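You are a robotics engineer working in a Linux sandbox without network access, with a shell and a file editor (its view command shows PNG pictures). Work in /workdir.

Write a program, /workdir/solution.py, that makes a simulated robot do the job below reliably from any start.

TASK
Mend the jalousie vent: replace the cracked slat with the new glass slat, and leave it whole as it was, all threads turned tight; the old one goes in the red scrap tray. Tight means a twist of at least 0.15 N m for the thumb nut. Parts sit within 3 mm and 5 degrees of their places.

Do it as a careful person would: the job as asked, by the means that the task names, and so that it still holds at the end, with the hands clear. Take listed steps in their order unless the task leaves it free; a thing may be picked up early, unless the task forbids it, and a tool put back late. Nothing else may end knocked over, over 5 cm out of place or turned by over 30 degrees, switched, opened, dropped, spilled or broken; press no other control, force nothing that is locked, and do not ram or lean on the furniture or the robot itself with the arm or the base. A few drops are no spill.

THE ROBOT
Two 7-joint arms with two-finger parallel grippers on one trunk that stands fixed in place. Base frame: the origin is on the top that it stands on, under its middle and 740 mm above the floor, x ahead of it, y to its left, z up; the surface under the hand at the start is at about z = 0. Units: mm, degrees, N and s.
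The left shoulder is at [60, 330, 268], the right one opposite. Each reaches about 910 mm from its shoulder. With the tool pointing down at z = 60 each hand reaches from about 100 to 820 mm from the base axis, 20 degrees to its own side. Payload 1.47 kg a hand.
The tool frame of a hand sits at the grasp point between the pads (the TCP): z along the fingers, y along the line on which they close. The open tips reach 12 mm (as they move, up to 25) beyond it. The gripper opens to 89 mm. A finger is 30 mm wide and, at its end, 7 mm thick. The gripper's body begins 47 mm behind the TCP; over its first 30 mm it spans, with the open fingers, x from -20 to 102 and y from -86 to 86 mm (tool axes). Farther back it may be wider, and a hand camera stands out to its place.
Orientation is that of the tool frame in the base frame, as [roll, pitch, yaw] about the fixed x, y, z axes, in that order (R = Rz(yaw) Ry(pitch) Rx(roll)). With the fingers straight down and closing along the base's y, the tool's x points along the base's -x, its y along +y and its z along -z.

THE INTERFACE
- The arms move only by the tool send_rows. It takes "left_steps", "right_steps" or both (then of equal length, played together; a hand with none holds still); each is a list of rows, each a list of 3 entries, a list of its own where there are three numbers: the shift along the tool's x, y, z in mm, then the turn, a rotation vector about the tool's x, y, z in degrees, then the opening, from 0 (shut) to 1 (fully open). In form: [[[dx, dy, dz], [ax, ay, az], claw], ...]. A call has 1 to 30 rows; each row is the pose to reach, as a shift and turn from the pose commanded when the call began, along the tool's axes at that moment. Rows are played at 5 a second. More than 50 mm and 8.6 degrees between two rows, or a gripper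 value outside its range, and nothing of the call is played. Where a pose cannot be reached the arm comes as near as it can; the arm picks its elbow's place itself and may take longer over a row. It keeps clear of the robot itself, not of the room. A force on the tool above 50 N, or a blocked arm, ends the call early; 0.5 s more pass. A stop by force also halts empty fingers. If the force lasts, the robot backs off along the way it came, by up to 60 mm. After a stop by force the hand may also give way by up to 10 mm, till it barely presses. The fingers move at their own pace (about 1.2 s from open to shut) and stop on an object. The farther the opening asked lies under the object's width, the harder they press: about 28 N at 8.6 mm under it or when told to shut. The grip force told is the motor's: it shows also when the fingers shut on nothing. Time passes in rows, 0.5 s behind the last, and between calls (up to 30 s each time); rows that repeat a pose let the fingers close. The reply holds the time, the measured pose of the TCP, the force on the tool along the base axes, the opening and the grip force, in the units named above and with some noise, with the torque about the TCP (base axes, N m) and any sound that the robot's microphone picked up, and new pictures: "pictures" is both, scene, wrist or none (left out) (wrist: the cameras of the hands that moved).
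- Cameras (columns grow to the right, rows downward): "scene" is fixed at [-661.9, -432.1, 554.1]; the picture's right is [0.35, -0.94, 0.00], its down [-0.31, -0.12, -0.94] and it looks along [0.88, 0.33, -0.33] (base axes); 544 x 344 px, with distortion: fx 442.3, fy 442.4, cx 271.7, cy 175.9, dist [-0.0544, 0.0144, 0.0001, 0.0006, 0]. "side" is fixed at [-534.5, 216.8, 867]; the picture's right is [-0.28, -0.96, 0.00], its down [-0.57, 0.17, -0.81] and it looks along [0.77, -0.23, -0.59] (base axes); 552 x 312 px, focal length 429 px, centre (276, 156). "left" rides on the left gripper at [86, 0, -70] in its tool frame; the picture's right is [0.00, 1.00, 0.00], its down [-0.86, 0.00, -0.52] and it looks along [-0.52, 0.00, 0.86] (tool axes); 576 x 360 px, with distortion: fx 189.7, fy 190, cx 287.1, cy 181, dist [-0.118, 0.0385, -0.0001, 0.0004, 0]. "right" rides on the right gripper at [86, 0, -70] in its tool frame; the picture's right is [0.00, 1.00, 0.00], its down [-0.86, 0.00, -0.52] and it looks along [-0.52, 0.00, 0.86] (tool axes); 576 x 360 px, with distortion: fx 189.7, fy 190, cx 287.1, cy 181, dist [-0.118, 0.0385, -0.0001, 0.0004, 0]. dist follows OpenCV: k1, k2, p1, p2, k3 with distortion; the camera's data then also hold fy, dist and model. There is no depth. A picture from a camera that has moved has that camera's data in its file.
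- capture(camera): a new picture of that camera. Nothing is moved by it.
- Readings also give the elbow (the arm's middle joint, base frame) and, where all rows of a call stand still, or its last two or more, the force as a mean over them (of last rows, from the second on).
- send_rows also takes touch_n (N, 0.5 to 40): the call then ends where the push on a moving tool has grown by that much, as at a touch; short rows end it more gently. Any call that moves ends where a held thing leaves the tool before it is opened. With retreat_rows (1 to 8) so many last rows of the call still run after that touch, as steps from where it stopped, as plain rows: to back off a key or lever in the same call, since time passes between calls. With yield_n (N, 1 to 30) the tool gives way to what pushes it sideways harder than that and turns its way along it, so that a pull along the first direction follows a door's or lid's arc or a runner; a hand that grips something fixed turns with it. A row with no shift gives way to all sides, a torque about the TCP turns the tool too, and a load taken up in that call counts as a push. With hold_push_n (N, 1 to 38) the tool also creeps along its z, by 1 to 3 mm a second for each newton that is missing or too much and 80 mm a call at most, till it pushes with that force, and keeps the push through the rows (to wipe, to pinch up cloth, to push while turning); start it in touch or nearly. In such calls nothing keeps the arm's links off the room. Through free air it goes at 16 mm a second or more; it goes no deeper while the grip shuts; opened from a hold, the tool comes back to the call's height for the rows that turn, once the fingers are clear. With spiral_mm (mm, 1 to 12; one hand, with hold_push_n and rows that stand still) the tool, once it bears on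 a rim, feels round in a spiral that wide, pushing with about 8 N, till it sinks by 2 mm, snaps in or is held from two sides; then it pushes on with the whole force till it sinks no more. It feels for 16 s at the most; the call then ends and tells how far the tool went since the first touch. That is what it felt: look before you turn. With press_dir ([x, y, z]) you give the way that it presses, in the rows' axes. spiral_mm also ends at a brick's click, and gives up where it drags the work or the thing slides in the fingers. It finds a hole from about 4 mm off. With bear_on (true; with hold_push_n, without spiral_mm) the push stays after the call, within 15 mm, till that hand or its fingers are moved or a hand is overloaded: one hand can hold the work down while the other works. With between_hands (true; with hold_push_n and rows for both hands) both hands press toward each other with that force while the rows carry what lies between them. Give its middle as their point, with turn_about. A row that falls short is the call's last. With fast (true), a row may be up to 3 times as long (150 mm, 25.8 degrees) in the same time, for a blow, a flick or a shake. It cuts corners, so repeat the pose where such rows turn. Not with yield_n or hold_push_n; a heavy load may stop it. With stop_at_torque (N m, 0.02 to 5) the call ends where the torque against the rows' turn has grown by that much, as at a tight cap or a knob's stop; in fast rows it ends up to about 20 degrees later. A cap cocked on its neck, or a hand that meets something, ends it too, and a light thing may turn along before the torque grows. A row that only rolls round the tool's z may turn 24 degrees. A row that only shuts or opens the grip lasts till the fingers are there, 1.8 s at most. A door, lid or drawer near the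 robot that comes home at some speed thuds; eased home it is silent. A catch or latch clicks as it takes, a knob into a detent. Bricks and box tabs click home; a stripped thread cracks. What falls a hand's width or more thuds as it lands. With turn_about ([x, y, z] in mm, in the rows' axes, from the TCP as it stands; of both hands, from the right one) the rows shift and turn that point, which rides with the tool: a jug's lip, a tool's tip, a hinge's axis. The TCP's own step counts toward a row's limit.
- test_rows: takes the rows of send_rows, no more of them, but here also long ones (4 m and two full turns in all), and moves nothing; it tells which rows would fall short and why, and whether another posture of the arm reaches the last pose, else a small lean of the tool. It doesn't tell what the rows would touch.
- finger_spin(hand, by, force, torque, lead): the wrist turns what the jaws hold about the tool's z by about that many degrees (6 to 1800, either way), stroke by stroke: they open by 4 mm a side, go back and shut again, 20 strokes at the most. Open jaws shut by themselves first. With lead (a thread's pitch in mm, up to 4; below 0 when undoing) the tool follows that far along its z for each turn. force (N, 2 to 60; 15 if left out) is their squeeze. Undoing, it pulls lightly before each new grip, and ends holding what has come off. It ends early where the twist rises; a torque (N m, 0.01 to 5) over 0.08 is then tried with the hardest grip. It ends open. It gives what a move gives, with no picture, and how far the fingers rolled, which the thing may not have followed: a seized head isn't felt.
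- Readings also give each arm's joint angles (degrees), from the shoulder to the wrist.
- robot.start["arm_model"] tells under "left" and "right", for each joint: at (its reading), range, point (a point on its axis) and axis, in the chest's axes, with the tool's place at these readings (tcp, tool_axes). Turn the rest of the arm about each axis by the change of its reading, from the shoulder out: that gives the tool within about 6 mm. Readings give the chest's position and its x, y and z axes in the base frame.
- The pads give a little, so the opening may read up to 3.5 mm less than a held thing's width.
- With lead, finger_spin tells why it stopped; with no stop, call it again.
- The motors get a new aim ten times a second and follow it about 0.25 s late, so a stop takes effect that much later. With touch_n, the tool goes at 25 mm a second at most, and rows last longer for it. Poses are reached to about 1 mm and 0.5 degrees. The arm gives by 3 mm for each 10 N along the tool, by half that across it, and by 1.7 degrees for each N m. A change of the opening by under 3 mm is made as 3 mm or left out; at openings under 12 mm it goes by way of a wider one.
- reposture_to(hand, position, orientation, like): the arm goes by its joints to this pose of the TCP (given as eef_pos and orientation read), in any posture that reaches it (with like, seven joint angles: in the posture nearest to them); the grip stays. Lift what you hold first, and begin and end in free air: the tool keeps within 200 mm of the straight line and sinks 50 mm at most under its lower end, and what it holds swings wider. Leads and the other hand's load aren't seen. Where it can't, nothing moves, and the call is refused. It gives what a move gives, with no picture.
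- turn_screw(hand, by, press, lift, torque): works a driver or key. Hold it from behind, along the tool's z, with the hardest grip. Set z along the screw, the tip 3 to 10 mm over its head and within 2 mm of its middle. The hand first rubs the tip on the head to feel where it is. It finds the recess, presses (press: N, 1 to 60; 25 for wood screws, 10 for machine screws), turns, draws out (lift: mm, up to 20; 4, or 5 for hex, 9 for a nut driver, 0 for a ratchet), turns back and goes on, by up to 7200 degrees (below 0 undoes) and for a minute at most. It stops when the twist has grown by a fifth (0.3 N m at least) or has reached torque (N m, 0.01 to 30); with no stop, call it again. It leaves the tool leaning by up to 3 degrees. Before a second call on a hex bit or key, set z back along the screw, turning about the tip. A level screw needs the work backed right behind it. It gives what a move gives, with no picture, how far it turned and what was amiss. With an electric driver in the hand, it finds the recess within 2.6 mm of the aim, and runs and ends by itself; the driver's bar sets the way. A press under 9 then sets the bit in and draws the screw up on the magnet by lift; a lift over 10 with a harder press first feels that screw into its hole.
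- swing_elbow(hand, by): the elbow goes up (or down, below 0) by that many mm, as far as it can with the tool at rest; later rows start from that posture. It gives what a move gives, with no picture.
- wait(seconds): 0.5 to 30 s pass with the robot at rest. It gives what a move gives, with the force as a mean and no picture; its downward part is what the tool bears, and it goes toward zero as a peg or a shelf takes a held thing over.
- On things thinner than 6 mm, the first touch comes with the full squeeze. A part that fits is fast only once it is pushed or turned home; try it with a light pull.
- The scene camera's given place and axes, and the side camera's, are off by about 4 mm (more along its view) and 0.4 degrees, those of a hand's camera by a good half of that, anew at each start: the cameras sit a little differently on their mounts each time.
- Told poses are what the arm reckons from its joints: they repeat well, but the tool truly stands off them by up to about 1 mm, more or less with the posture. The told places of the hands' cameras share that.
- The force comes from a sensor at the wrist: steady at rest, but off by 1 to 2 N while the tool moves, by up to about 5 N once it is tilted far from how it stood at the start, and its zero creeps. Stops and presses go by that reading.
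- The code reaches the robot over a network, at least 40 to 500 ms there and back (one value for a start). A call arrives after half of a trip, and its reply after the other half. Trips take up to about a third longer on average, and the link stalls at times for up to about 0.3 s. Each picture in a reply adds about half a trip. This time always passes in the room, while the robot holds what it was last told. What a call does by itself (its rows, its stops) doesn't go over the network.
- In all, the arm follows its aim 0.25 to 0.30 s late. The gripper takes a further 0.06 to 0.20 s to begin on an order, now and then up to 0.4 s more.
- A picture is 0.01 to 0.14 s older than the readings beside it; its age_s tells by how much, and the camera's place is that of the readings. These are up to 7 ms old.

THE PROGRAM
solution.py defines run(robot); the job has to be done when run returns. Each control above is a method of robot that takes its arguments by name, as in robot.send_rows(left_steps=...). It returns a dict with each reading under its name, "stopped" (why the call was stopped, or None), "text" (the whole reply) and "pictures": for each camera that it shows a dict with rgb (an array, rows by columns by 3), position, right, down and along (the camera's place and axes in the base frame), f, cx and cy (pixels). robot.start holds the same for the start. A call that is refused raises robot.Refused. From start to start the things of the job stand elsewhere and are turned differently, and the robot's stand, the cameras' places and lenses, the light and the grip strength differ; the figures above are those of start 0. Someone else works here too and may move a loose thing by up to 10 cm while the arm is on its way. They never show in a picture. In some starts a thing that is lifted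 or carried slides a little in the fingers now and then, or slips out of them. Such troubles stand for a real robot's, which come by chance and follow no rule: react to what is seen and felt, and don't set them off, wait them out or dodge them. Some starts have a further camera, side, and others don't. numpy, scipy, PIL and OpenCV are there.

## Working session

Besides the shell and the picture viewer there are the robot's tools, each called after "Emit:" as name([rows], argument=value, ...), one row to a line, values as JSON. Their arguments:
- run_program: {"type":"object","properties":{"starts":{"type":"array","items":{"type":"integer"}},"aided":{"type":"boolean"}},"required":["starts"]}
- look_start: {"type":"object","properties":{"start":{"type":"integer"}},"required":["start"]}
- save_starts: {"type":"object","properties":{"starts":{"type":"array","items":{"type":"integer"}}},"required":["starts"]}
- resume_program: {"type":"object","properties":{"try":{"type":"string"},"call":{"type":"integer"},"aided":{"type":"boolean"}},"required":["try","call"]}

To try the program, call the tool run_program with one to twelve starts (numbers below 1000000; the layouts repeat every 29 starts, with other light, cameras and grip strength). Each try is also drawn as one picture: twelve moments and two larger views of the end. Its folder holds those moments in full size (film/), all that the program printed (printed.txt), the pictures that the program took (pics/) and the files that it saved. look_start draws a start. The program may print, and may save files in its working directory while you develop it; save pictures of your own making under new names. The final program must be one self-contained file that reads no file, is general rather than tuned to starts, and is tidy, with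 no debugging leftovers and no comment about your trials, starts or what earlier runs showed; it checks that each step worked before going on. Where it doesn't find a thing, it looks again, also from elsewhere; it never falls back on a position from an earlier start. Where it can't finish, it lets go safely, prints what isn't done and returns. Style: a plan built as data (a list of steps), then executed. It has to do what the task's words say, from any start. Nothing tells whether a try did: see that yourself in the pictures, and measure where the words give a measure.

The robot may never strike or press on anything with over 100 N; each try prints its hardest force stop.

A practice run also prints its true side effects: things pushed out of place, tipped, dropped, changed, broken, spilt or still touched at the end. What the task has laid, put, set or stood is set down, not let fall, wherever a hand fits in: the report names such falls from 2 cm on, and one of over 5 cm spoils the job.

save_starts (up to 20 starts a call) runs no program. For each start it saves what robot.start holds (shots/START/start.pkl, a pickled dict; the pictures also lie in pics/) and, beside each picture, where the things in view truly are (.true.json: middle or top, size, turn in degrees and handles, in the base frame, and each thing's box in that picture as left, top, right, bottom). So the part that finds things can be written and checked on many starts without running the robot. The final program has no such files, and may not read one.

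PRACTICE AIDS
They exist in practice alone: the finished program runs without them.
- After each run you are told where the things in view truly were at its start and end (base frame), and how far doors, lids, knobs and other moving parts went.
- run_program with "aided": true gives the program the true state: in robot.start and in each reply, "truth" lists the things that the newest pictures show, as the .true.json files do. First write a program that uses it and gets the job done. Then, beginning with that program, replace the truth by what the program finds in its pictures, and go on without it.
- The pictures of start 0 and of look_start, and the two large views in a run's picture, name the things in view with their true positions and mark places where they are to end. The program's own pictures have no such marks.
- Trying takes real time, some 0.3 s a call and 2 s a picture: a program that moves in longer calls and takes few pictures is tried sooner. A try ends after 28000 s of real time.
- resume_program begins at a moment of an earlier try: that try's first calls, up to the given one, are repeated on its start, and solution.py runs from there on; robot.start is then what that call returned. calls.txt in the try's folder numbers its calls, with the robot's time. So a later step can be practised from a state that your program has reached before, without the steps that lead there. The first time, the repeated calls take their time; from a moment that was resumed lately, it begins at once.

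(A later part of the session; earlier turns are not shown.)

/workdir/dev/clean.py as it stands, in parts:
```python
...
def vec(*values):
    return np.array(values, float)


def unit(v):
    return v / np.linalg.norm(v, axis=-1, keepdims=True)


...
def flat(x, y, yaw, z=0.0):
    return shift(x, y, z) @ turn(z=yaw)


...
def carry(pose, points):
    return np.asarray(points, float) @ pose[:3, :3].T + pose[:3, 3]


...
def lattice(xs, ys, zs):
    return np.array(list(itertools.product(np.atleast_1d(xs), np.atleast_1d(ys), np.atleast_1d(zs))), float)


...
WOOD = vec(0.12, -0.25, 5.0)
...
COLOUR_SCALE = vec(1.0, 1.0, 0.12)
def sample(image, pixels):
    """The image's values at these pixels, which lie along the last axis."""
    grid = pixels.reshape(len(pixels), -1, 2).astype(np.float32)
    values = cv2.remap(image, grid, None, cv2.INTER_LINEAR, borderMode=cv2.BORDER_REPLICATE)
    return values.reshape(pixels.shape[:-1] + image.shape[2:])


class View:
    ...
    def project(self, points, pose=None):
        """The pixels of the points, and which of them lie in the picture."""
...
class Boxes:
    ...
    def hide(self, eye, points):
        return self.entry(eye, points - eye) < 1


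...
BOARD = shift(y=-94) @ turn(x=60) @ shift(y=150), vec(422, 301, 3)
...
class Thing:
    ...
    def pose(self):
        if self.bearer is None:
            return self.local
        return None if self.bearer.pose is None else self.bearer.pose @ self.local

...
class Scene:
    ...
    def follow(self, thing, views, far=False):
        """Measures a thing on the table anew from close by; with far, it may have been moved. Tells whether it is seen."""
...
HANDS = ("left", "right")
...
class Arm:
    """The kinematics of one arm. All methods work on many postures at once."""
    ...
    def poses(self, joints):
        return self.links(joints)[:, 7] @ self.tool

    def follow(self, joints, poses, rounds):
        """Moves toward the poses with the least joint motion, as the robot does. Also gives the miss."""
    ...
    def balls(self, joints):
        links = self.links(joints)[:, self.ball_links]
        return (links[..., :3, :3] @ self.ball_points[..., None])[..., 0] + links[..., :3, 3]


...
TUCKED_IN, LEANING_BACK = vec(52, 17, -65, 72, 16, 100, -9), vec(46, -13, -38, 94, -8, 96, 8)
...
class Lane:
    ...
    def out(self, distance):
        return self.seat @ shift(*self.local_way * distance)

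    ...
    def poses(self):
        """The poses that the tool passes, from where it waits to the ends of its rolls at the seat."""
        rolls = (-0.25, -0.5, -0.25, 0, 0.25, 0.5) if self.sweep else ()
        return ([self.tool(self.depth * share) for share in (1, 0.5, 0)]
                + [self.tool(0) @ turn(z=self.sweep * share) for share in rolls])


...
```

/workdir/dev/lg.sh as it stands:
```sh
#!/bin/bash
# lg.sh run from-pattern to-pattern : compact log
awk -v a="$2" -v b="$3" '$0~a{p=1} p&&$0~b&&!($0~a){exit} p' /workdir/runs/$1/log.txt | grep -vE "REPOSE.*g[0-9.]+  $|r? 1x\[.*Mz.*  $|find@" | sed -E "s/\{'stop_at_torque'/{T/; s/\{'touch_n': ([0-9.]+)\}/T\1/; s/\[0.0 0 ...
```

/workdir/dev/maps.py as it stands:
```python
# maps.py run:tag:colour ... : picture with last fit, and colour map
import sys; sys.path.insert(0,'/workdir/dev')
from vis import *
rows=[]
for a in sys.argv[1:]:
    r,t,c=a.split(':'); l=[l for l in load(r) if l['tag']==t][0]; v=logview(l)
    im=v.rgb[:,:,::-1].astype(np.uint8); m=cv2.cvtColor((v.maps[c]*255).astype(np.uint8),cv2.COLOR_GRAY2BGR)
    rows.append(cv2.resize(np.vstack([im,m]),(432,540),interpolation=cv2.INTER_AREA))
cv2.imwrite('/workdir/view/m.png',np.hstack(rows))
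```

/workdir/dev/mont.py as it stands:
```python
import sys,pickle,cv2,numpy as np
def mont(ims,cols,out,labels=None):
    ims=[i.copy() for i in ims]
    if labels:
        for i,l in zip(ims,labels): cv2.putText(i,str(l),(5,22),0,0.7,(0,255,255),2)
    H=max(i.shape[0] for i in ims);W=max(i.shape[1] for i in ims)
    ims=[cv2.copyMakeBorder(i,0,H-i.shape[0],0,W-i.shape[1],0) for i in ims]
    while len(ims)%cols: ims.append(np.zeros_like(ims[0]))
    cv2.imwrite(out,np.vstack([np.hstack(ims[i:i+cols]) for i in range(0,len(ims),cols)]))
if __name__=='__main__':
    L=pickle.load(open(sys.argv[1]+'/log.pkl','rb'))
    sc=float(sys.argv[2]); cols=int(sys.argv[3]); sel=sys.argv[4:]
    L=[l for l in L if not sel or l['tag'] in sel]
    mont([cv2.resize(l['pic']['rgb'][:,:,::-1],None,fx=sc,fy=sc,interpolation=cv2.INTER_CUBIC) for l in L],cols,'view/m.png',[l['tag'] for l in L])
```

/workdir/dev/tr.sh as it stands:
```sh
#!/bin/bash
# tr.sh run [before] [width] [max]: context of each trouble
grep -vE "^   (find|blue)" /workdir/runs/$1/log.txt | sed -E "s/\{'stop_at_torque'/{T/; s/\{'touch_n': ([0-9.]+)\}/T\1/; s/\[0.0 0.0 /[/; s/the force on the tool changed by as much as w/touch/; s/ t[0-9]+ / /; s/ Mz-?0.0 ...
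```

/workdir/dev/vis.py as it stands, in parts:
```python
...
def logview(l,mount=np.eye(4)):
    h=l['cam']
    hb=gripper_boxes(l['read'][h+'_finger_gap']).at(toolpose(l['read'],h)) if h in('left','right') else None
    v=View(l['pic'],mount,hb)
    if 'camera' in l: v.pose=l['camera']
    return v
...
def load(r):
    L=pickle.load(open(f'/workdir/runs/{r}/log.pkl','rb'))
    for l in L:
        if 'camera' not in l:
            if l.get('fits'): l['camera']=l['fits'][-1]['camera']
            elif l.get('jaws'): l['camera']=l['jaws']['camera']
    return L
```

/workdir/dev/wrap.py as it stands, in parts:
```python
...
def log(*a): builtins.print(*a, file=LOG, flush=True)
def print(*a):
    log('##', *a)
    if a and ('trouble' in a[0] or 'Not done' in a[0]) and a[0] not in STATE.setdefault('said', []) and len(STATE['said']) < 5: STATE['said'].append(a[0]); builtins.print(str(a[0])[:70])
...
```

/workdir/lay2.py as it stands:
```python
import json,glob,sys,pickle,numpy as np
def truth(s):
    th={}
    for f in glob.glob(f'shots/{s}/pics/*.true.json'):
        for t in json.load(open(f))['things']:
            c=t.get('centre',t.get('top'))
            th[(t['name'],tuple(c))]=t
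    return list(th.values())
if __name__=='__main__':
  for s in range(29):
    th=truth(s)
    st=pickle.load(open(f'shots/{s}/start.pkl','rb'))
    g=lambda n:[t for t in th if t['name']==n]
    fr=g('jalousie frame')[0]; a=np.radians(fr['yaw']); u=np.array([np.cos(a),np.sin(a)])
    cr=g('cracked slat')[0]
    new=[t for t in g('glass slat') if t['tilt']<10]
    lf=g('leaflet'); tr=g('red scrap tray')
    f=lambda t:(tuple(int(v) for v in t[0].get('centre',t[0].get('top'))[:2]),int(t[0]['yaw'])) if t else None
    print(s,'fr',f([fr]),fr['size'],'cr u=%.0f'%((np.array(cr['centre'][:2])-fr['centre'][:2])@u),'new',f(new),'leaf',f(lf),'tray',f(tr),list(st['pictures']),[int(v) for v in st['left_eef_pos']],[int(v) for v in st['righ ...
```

View /workdir/view/m.png

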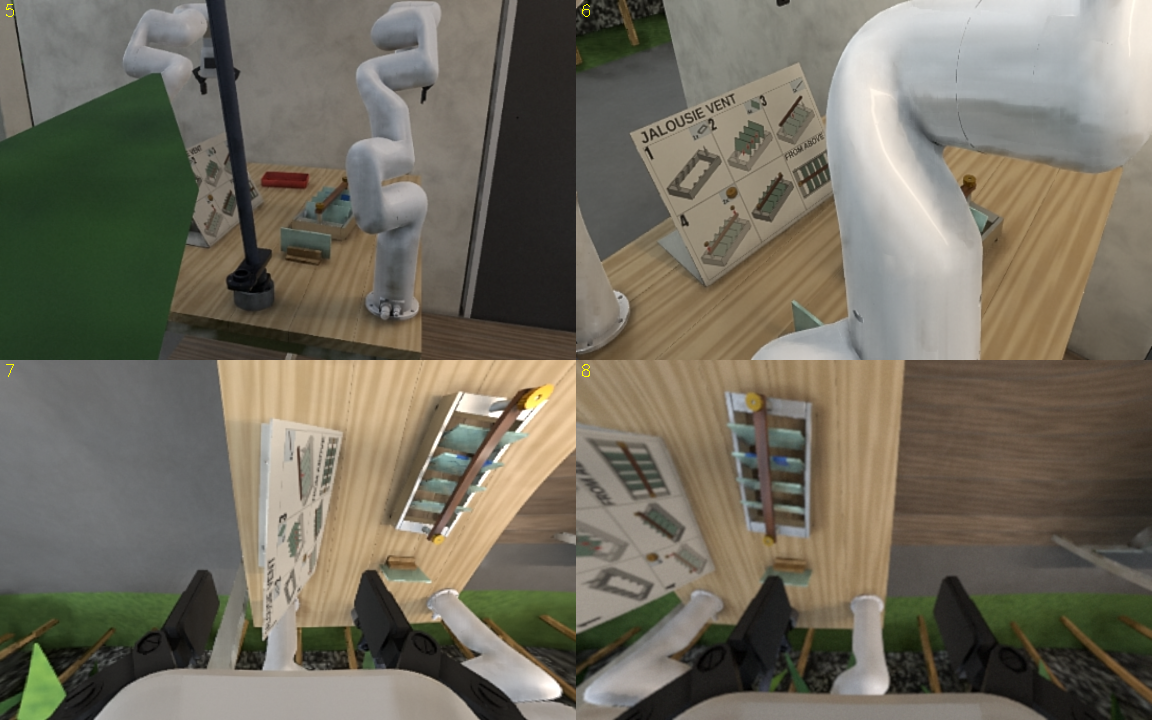

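```bash
cd /workdir; cat > /tmp/a.py <<'E'
import sys; sys.path.insert(0,'/workdir/dev')
from vis import *
def tones(v):
    tone = np.log(cv2.GaussianBlur(v.rgb, (0, 0), 0.6) + 8)
    tone = np.stack([tone[..., 0] - tone[..., 1], tone[..., 2] - tone[..., 1], tone[..., 1]], axis=-1)
    some, wood = tone[::4, ::4].reshape(-1, 3), WOOD
    for reach in (0.1, 0.08, 0.06):
        near = some[np.linalg.norm((some - wood) * COLOUR_SCALE, axis=1) < reach]
        wood = np.median(near, axis=0) if len(near) > 100 else wood
    return tone-wood
for r in sorted(glob.glob('runs/017*'))+sorted(glob.glob('runs/015*'))[:4]:
    L=load(os.path.basename(r)); out=[]
    for l in L[:4]:
        t=[x for x in l['truth'] if x['name']=='leaflet']
        if not t: continue
        t=t[0]; v=logview(l); P=flat(*t['centre'][:2],t['yaw'])@BOARD[0]
        pts=carry(P,lattice(np.linspace(-200,200,30),np.linspace(-140,140,20),0)); px,seen=v.project(pts); seen&=~v.hidden_by.hide(v.pose[:3,3],pts)
        if seen.sum()<100: continue
        c,rw=np.rint(px[seen]).astype(int).T; T=tones(v)[rw,c]
        face=unit(v.pose[:3,3]-P[:3,3])@P[:3,2]
        out.append('%s f%.1f %s w%.1f'%(l['cam'][:2],face,np.median(T,axis=0),v.maps['white'][rw,c].mean()))
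    print(r[9:],' | '.join(out))
E
python3 /tmp/a.py; python3 dev/maps.py 017_start77:5:white 017_start77:7:white 017_start59:7:white 017_start59:8:white
```

```text
start58 sc f0.9 [-0.11  0.18  0.02] w0.8 | si f0.4 [-0.14  0.28  0.33] w1.0 | le f0.4 [-0.1   0.15  0.09] w0.8 | ri f1.0 [-0.11  0.18  0.05] w0.8
start59 sc f0.6 [-0.06  0.11  0.01] w0.5 | si f0.9 [-0.09  0.14  0.  ] w0.7 | le f0.3 [-0.09  0.14 -0.04] w0.8 | ri f1.0 [-0.12  0.13  0.44] w0.8
start62 sc f0.6 [-0.09  0.16 -0.17] w0.6 | si f0.9 [-0.1   0.18  0.1 ] w0.9 | le f0.3 [-0.09  0.15  0.02] w0.8 | ri f0.9 [-0.1   0.17  0.01] w0.8
start66 sc f0.6 [-0.1   0.15 -0.13] w0.8 | si f-0.4 [-0.12  0.18 -0.36] w0.7 | le f-0.3 [-0.12  0.19 -0.37] w0.7 | ri f0.7 [-0.1   0.15 -0.09] w0.8
start69 sc f0.8 [-0.11  0.18 -0.  ] w0.9 | si f0.8 [-0.11  0.19  0.04] w0.9 | le f0.5 [-0.1   0.17  0.05] w0.9 | ri f0.1 [-0.1   0.16  0.1 ] w0.8
start77 sc f0.7 [-0.08  0.13 -0.02] w0.7 | si f-0.0 [-0.21  0.31 -0.99] w0.2 | le f0.4 [-0.08  0.14 -0.  ] w0.7 | ri f0.2 [-0.07  0.11  0.1 ] w0.6
start79 sc f0.6 [-0.09  0.14  0.07] w0.8 | si f0.7 [-0.1   0.13  0.43] w0.8 | le f0.5 [-0.09  0.14  0.03] w0.8 | ri f1.0 [-0.11  0.12  0.45] w0.8
start84 sc f0.6 [-0.1   0.17  0.08] w0.9 | si f0.6 [-0.11  0.17  0.07] w0.8 | le f0.4 [-0.09  0.15  0.02] w0.8 | ri f1.0 [-0.1   0.18  0.03] w0.8
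start30 sc f0.6 [-0.08  0.12  0.01] w0.7 | si f0.9 [-0.11  0.16  0.  ] w0.8 | le f0.2 [-0.09  0.14 -0.  ] w0.8 | ri f1.0 [-0.11  0.14  0.04] w0.8
start32 sc f0.7 [-0.11  0.18 -0.05] w0.8 | si f-0.1 [-0.12  0.19 -0.48] w0.6 | le f-0.1 [-0.11  0.19 -0.47] w0.6 | ri f0.7 [-0.11  0.18  0.02] w0.8
start33 sc f0.6 [-0.13  0.19 -0.46] w0.7 | si f0.9 [-0.1   0.18  0.01] w0.8 | le f0.3 [-0.09  0.15  0.02] w0.8 | ri f1.0 [-0.1   0.16  0.  ] w0.8
start37 sc f0.6 [-0.1   0.16 -0.08] w0.8 | si f0.5 [-0.1   0.16 -0.07] w0.8 | le f-0.2 [-0.11  0.18 -0.26] w0.8 | ri f0.8 [-0.11  0.17 -0.1 ] w0.8
```

View /workdir/view/m.png

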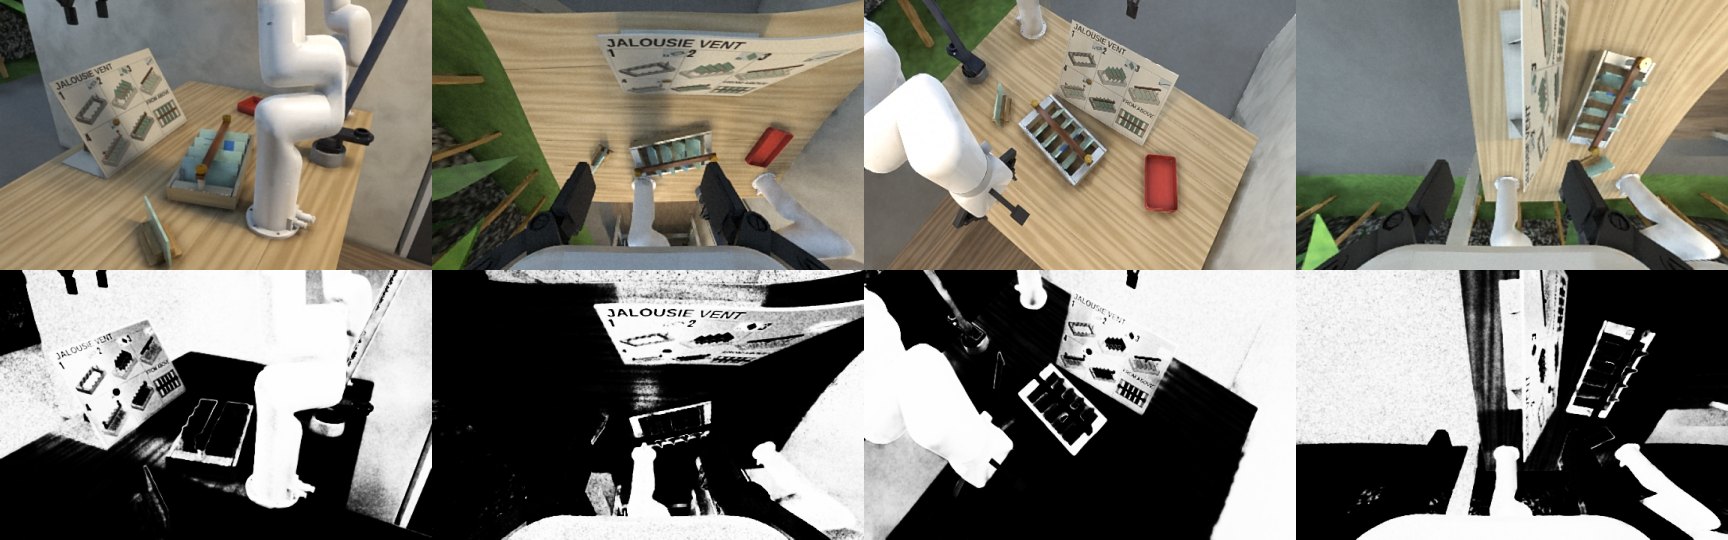

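```bash
cd /workdir; cat > /tmp/a.py <<'E'
import sys; sys.path.insert(0,'/workdir/dev')
from vis import *
ims=[];G=[]
for r in sorted(glob.glob('runs/017*'))+sorted(glob.glob('runs/015*')):
    L=load(os.path.basename(r)); best=None
    for l in L[:40]:
        t=[x for x in l['truth'] or [] if x['name']=='leaflet']
        if not t or l['cam'] not in HANDS: continue
        t=t[0]; P=flat(*t['centre'][:2],t['yaw'])@BOARD[0]; eye=np.array(l['pic']['position'])
        face=unit(eye-P[:3,3])@P[:3,2]
        if face<0.6: continue
        v=logview(l)
        pts=carry(P,lattice(np.linspace(-211,211,212),np.linspace(150,-150,151),0)).reshape(212,151,3).transpose(1,0,2); px,seen=v.project(pts); seen&=~v.hidden_by.hide(v.pose[:3,3],pts)
        s=seen.mean()**4*face/np.linalg.norm(eye-P[:3,3])
        if not best or s>best[0]: best=(s,sample(v.rgb,px)*seen[...,None],sample(v.maps['glass'],px),seen)
    if best: ims.append(best[1][...,::-1].astype(np.uint8)); G.append(best[2:])
g=sum(a*b for a,b in G)/np.maximum(sum(b for a,b in G),1); np.save('/tmp/g.npy',g)
ims=ims[:7]+[cv2.cvtColor((g*255).astype(np.uint8),cv2.COLOR_GRAY2BGR)]
cv2.imwrite('view/m.png',cv2.resize(np.vstack([np.hstack(ims[:4]),np.hstack(ims[4:])]),None,fx=1.4,fy=1.4))
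lab,n=ndimage.label(cv2.GaussianBlur(g,(0,0),3)>0.35)
for k,sl in enumerate(ndimage.find_objects(lab)):
    c=ndimage.center_of_mass(lab==k+1); print('x%.0f y%.0f'%(c[1]*2-211,150-c[0]*2),(sl[1].stop-sl[1].start)*2,(sl[0].stop-sl[0].start)*2,g[lab==k+1].mean().round(2))
E
python3 /tmp/a.py
```

```text
x52 y108 20 20 0.72
x8 y54 86 58 0.73
x130 y36 62 34 0.49
x2 y-79 82 50 0.71
x137 y-85 84 60 0.63
x-129 y-97 58 30 0.5
```

View /workdir/view/m.png

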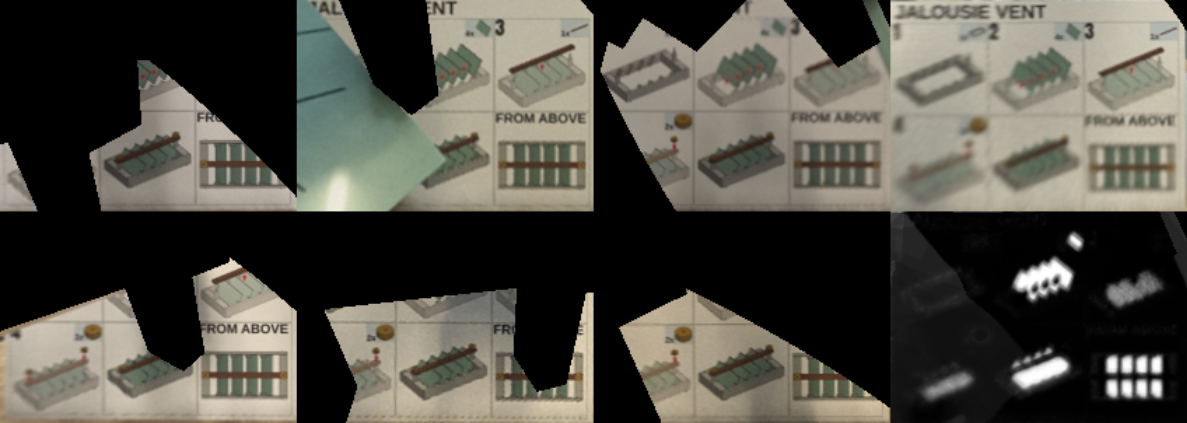

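```bash
cd /workdir; dev/tr.sh 017_start66 5 140 | grep -v "measure@" | head -48; python3 - <<'E'
import sys; sys.path.insert(0,'/workdir/dev')
from vis import *
for l in load('017_start84'):
    if 200<int(l['tag'])<222: print(l['tag'],l['read']['left_joint angles'],l['read']['left_elbow'])
E
sed -n '/^213 /,+4p' runs/017_start84/log.txt | cut -c1-150
```

```text
181 REFUSED reposture_to it found no way there; nothing moved [64 49 24 44 -0 126 28]
182 r REPOSE dq2 -> [287.7 85.7 265.9] F[0.5 -0.2 0.6] g18.4  
183 REFUSED reposture_to it found no way there; nothing moved [64 49 24 44 -0 126 28]
184 r REPOSE dq1 -> [217.5 133.7 261.1] F[0.2 -0.1 0.4] g18.4  
185 REFUSED reposture_to it found no way there; nothing moved [64 49 24 44 -0 126 28]
##   trouble: it found no way there; nothing moved
--
253 l 1x[0.2 0.1 0.0] -> [408.8 -207.6 33.2] F[0.3 -0.1 0.7] g45.2  
254 l 1x[0.1 0.2 -0.0] -> [408.8 -208.8 33.0] F[0.1] g45.2  
255 l 3x[-0.5 -0.6 4.8] T5-> [408.9 -207.5 28.5] F[0.0 -0.1 0.1] g45.2  
256 l 1x[0.0] -> [408.8 -207.2 28.1] F[0.2 0.1 0.4] g27.6  
257 l 15x[0.2 0.2 -59.5] T7-> [408.5 -207.7 65.3] F[-0.2 -0.3 0.2] g18.0 STOP the held thing left the tool; the commanded p 
##   trouble: the first nut slipped out of the fingers
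--
282 r 8x[4.9 0.1 9.7] T3.0-> [433.6 -228.7 29.5] F[0.5 -0.9 0.5] g28.4 STOP touch 
283 r 1x[0.0] -> [433.6 -228.7 29.5] F[0.3 -0.7 0.8] g45.6  
284 r 1x[0.0] -> [433.6 -228.7 29.4] F[0.2 -0.5 0.4] g53.6  
285 r 9x[-11.5 0.0 -23.3] T8-> [433.3 -228.8 55.3] F[0.1 -0.6 0.5] Mz-0.10 g53.6  
286 r 9x[-14.3 0.1 -28.9] T7-> [433.7 -229.2 87.7] F[0.0 -0.4 0.1] g53.6  
##   trouble: the first nut isn't seen in its place
--
314 r 7x[-4.1 -0.3 9.1] T3.0-> [439.1 -204.7 35.2] F[0.1 0.0 0.9] g27.6 STOP touch 
315 r 1x[0.0] -> [439.1 -204.7 35.1] F[0.4 -0.3 0.6] g45.6  
316 r 1x[0.0] -> [439.1 -204.7 35.1] F[0.4 -0.1 0.7] g53.6  
317 r 9x[11.6 -0.0 -23.3] T8-> [439.4 -205.0 60.7] F[0.5 0.0 0.4] g53.6  
318 r 8x[14.0 -0.0 -28.1] T7-> [439.6 -204.7 93.1] F[0.4 -0.3 0.5] g53.6  
##   trouble: the first nut isn't seen in its place
--
346 r 1x[0.1 0.2 0.2] -> [158.2 -45.3 143.1] F[0.3 -0.4 -0.5] g27.6  
347 r 1x[0.2 0.3 -0.1] -> [158.4 -44.2 142.8] F[0.4 -0.3 -0.2] g27.6  
348 r 1x[-0.3 -0.0 -0.3] -> [158.2 -44.0 143.6] F[0.2 -0.3 -0.5] g27.6  
349 r 12x[-1.1 0.1 13.8] T3.0-> [159.0 -44.4 140.9] F[0.4 -0.3 0.6] g27.2 STOP touch 
350 r 2x[0.0] {'hold_push_n': 4, 'spiral_mm': 3}-> [157.0 -45.4 139.7] F[2.5 -4.0 5.5] g27.2  ['the right tool went since the first touch: [
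##   trouble: the first nut stops 15 mm short of its seat
--
407 r REPOSE dq2 -> [325.9 -137.3 134.1] F[0.6 0.0 0.9] Mz-0.10 g45.6  
408 r REPOSE dq3 -> [472.1 -325.1 429.7] F[0.6 -0.1 0.0] g45.6  
409 l REPOSE dq1 -> [348.4 -132.0 237.7] F[-0.2 -0.1 0.3] g45.2  
410 l REPOSE dq1 -> [349.0 -131.5 87.9] F[-0.8 -0.1 0.3] g45.2  
   follow@411 second nut far d[-40.7 -32.6 0.0 -31.4] s0.92 n34 f1.00 a322 err[0.2 -1.4 0.0 0.0]
##   trouble: the second nut has moved
202 [51.6, -19.3, 21.6, 149.2, -9.7, 61.9, -46.0] [13.0, 358.2, 561.0]
204 [56.4, -18.7, 16.7, 149.1, -11.3, 62.2, -79.7] [22.0, 359.8, 562.2]
208 [49.8, -12.1, 23.5, 152.3, -13.2, 52.5, -41.1] [35.0, 327.1, 565.1]
215 [45.3, 13.5, -32.8, 119.5, 52.9, 59.8, 121.8] [158.9, 271.2, 543.1]
218 [46.1, 15.6, -30.2, 123.5, 58.6, 54.5, 117.6] [164.2, 260.1, 538.0]
213 t414 l REPOSE dq5 -> [158.6 130.1 237.1] F[0.3 0.6 -1.5] Mz-0.01 g6.0 STOP the arm was blocked (upper arm on something o ['the left upper arm lean
##   trouble: the left hand stopped (left hand): the arm was blocked (upper arm on something outside); the commanded pose is now the measured one
   put new slat in Clips cost0.1 seat[472.1 9.6 12.4 135.2] tilt31 sweep0
214 t419 l REPOSE dq3 -> [511.5 93.9 157.8] F[-0.8 -0.9 -1.7] Mz0.06 g6.0  
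   follow@215 vent far d[-0.2 0.7 0.2 -0.1] s0.68 n517 f0.00 a0 err[0.5 0.8 0.1] tilt0/0
```

```bash
cd /workdir; dev/lg.sh 017_start66 "^257 " "^372 " 150 | grep -E "^   (lost|pick|put|jaws|confirm|follow)|trouble|spiral|T3" | head -34; cat > /tmp/a.py <<'E'
import sys; sys.path.insert(0,'/workdir/dev')
from vis import *
st=pickle.load(open('shots/26/start.pkl','rb')); a=Arm(st,'left')
q=vec(49.8, -12.1, 23.5, 152.3, -13.2, 52.5, -41.1); P=a.poses(q[None])[0]; 
for tgt in ((190.9,68.7,145.7),(158.6,130.1,237.1)):
    G=P.copy(); G[:3,3]=tgt; q=a.follow(q[None],G,30)[0][0]; B=a.balls(q[None])[0]
    print(q); print(np.c_[B,B[:,0]-a.ball_radii][5:14].round().astype(int).tolist())
for q in (TUCKED_IN,LEANING_BACK,vec(*st['left_joint angles'])):
    B=a.balls(q[None])[0]; print((B[:,0]-a.ball_radii)[5:14].round(), a.poses(q[None])[0][:3,3])
E
python3 /tmp/a.py
```

```text
##   trouble: the first nut slipped out of the fingers
   lost@268 first nut [407.2 -204.5 12.9 86.1] s0.65 n148 f1.00 a467 err[2.0 0.5 4.7 -0.0] tilt0/129
   pick first nut from Anywhere by right cost0.9 grasp[15 0 -7 -0 115 0] way[-0.0 0.2 1.0] sweep0
   confirm@271 first nut d[-0.7 0.2 0.2 -0.1 0.5 -0.0] s0.68 n40 f0.99 a105 err[1.9 -0.1 4.6 -0.0] tilt0/129
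   confirm@274 first nut d[-0.2 0.7 2.2 -0.4 0.8 -0.0] s0.76 n46 f0.99 a75 err[0.7 0.2 2.8 -0.0] tilt0/129
   put first nut in Stud None
   put first nut in Table cost3.3 seat[426.4 -231.3 11.0 19.9] tilt90 sweep0
   jaws@279 first nut d[-0.5 0.1 -0.2 -0.0 -1.5 -0.0] s0.71 n48 f0.97 a387 err[3.7 -0.1 2.2 -0.0] tilt40/91
282 r 8x[4.9 0.1 9.7] T3.0-> [433.6 -228.7 29.5] F[0.5 -0.9 0.5] g28.4 STOP touch 
##   trouble: the first nut isn't seen in its place
   lost@293 first nut [401.2 -232.1 11.1 -74.3] s0.66 n149 f1.00 a513 err[-0.9 0.7 2.9 -0.0] tilt0/150
   pick first nut from Anywhere by right cost0.9 grasp[-15 0 -7 -0 -115 -0] way[0.3 -0.6 0.8] sweep0
   confirm@297 first nut d[0.4 0.1 3.1 1.3 1.6 -0.0] s0.28 n20 f0.97 a241 err[-1.1 -1.3 0.5 -0.0] tilt0/149
   confirm@300 first nut d[-0.3 0.0 1.8 0.3 -0.3 0.0] s0.35 n24 f0.71 a228 err[-1.2 0.1 1.2 -0.0] tilt0/150
   put first nut in Stud None
   put first nut in Table cost4.4 seat[443.5 -215.4 11.0 -69.7] tilt90 sweep0
   jaws@311 first nut d[-0.2 -0.0 0.9 0.0 1.6 -0.0] s0.22 n13 f0.79 a228 err[-1.4 1.9 1.5 -0.0] tilt63/92
314 r 7x[-4.1 -0.3 9.1] T3.0-> [439.1 -204.7 35.2] F[0.1 0.0 0.9] g27.6 STOP touch 
##   trouble: the first nut isn't seen in its place
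   lost@325 first nut [452.5 -237.7 7.7 -86.1] s0.58 n131 f1.00 a458 err[-1.4 0.3 -0.1 -0.0] tilt0/24
   pick first nut from Anywhere by right cost1.3 grasp[0 0 28 -0 0 0] way[0.4 -0.1 0.9] sweep0
   confirm@328 first nut d[0.1 0.8 -0.5 0.2 0.4 0.1] s0.63 n40 f0.97 a468 err[-0.9 0.3 -0.9 -0.0] tilt0/24
   confirm@331 first nut d[-0.6 -1.4 1.5 0.3 -0.7 -0.1] s0.36 n23 f0.49 a214 err[-2.2 0.6 1.9 -0.0] tilt0/24
   put first nut in Stud cost3.4 seat[159.4 -45.8 92.5 109.9] tilt0 sweep240
   follow@341 vent far d[1.4 -0.1 -0.3 0.2] s0.68 n211 f0.00 a0 err[1.2 -0.5 0.2] tilt0/0
   jaws@341 first nut d[-2.8 -0.0 0.2 -0.0 0.8 0.0] s0.38 n18 f0.47 a183 err[2.2 -3.5 -0.5 0.0] tilt25/1
   follow@344 vent d[-0.0 0.1 -0.0 -0.1] s0.66 n203 f0.00 a0 err[1.3 -0.4 0.1] tilt0/0
   jaws@344 first nut d[-0.1 -0.0 -0.0 -0.0 0.2 0.0] s0.35 n17 f0.43 a165 err[2.1 -2.7 -0.7 0.0] tilt25/0
349 r 12x[-1.1 0.1 13.8] T3.0-> [159.0 -44.4 140.9] F[0.4 -0.3 0.6] g27.2 STOP touch 
350 r 2x[0.0] {'hold_push_n': 4, 'spiral_mm': 3}-> [157.0 -45.4 139.7] F[2.5 -4.0 5.5] g27.2  ['the right tool went since the first touch: [-1.8, -0.9
##   trouble: the first nut stops 15 mm short of its seat
   put first nut in Stud cost3.8 seat[159.5 -47.3 92.2 140.1] tilt0 sweep168
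   follow@359 vent far d[-0.2 -0.0 0.3 0.0] s0.65 n280 f0.00 a0 err[1.2 -0.3 0.1] tilt0/0
   jaws@359 first nut d[4.4 -0.0 -1.1 -0.0 -11.9 -0.0] s0.77 n37 f0.98 a385 err[0.6 0.5 0.7 0.0] tilt13/12
[ 50.87 -19.39  22.54 148.98  -9.19  62.03 -46.03]
[[-2, 280, 268, -60], [-11, 303, 336, -65], [11, 351, 402, -41], [16, 385, 468, -32], [11, 366, 546, -43], [92, 383, 572, 40], [104, 315, 567, 54], [65, 242, 556, 17], [70, 196, 515, 26]]
[ 54.76 -42.45  19.23 149.14  -3.36  83.43 -54.11]
[[-5, 284, 268, -63], [-27, 328, 321, -81], [-16, 394, 373, -68], [-23, 447, 424, -71], [-44, 455, 501, -98], [30, 481, 537, -22], [39, 415, 557, -11], [0, 343, 562, -48], [10, 286, 541, -34]]
[-61. -38.  14.  50.  95.  94. 145. 199. 264.] [562.54 316.42 429.51]
[-56. -57. -32. -21.   1.  26.  76. 110. 171.] [472.22 325.53 429.77]
[-68. -72. -42. -31. -21.  42.  86.  90. 129.] [367.24 137.45 345.04]
```

```bash
cd /workdir; cat > /tmp/a.py <<'E'
import sys; sys.path.insert(0,'/workdir/dev')
from vis import *
L={l['tag']:l for l in load('017_start66')}
ims=[]
for t in ('264','266','268','274','279','300','311','331'):
    l=L[t]; v=logview(l); n=[x for x in l['truth'] if x['name']=='thumb nut']; c=min((np.array(x['centre']) for x in n),key=lambda c:np.linalg.norm(c[:2]-(410,-215)))
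    px=v.project(c[None])[0][0]; d=np.linalg.norm(c-v.pose[:3,3]); s=int(190*56/d)
    im=cv2.getRectSubPix(v.rgb[...,::-1].astype(np.uint8),(s,s),tuple(px)); m=cv2.getRectSubPix((np.clip(v.maps['yellow'],0,1)*255).astype(np.uint8),(s,s),tuple(px))
    ims.append(np.vstack([cv2.resize(im,(170,170),interpolation=cv2.INTER_CUBIC),cv2.cvtColor(cv2.resize(m,(170,170),interpolation=cv2.INTER_CUBIC),cv2.COLOR_GRAY2BGR)]))
print(n[0])
cv2.imwrite('view/m.png',np.hstack(ims))
E
python3 /tmp/a.py
```

```text
{'name': 'thumb nut', 'centre': [454.0, -238.0, 8.0], 'size': [28.0, 28.0, 16.0], 'yaw': -132.0, 'tilt': 0, 'foot_top_z': [0.0, 16.0]}
```

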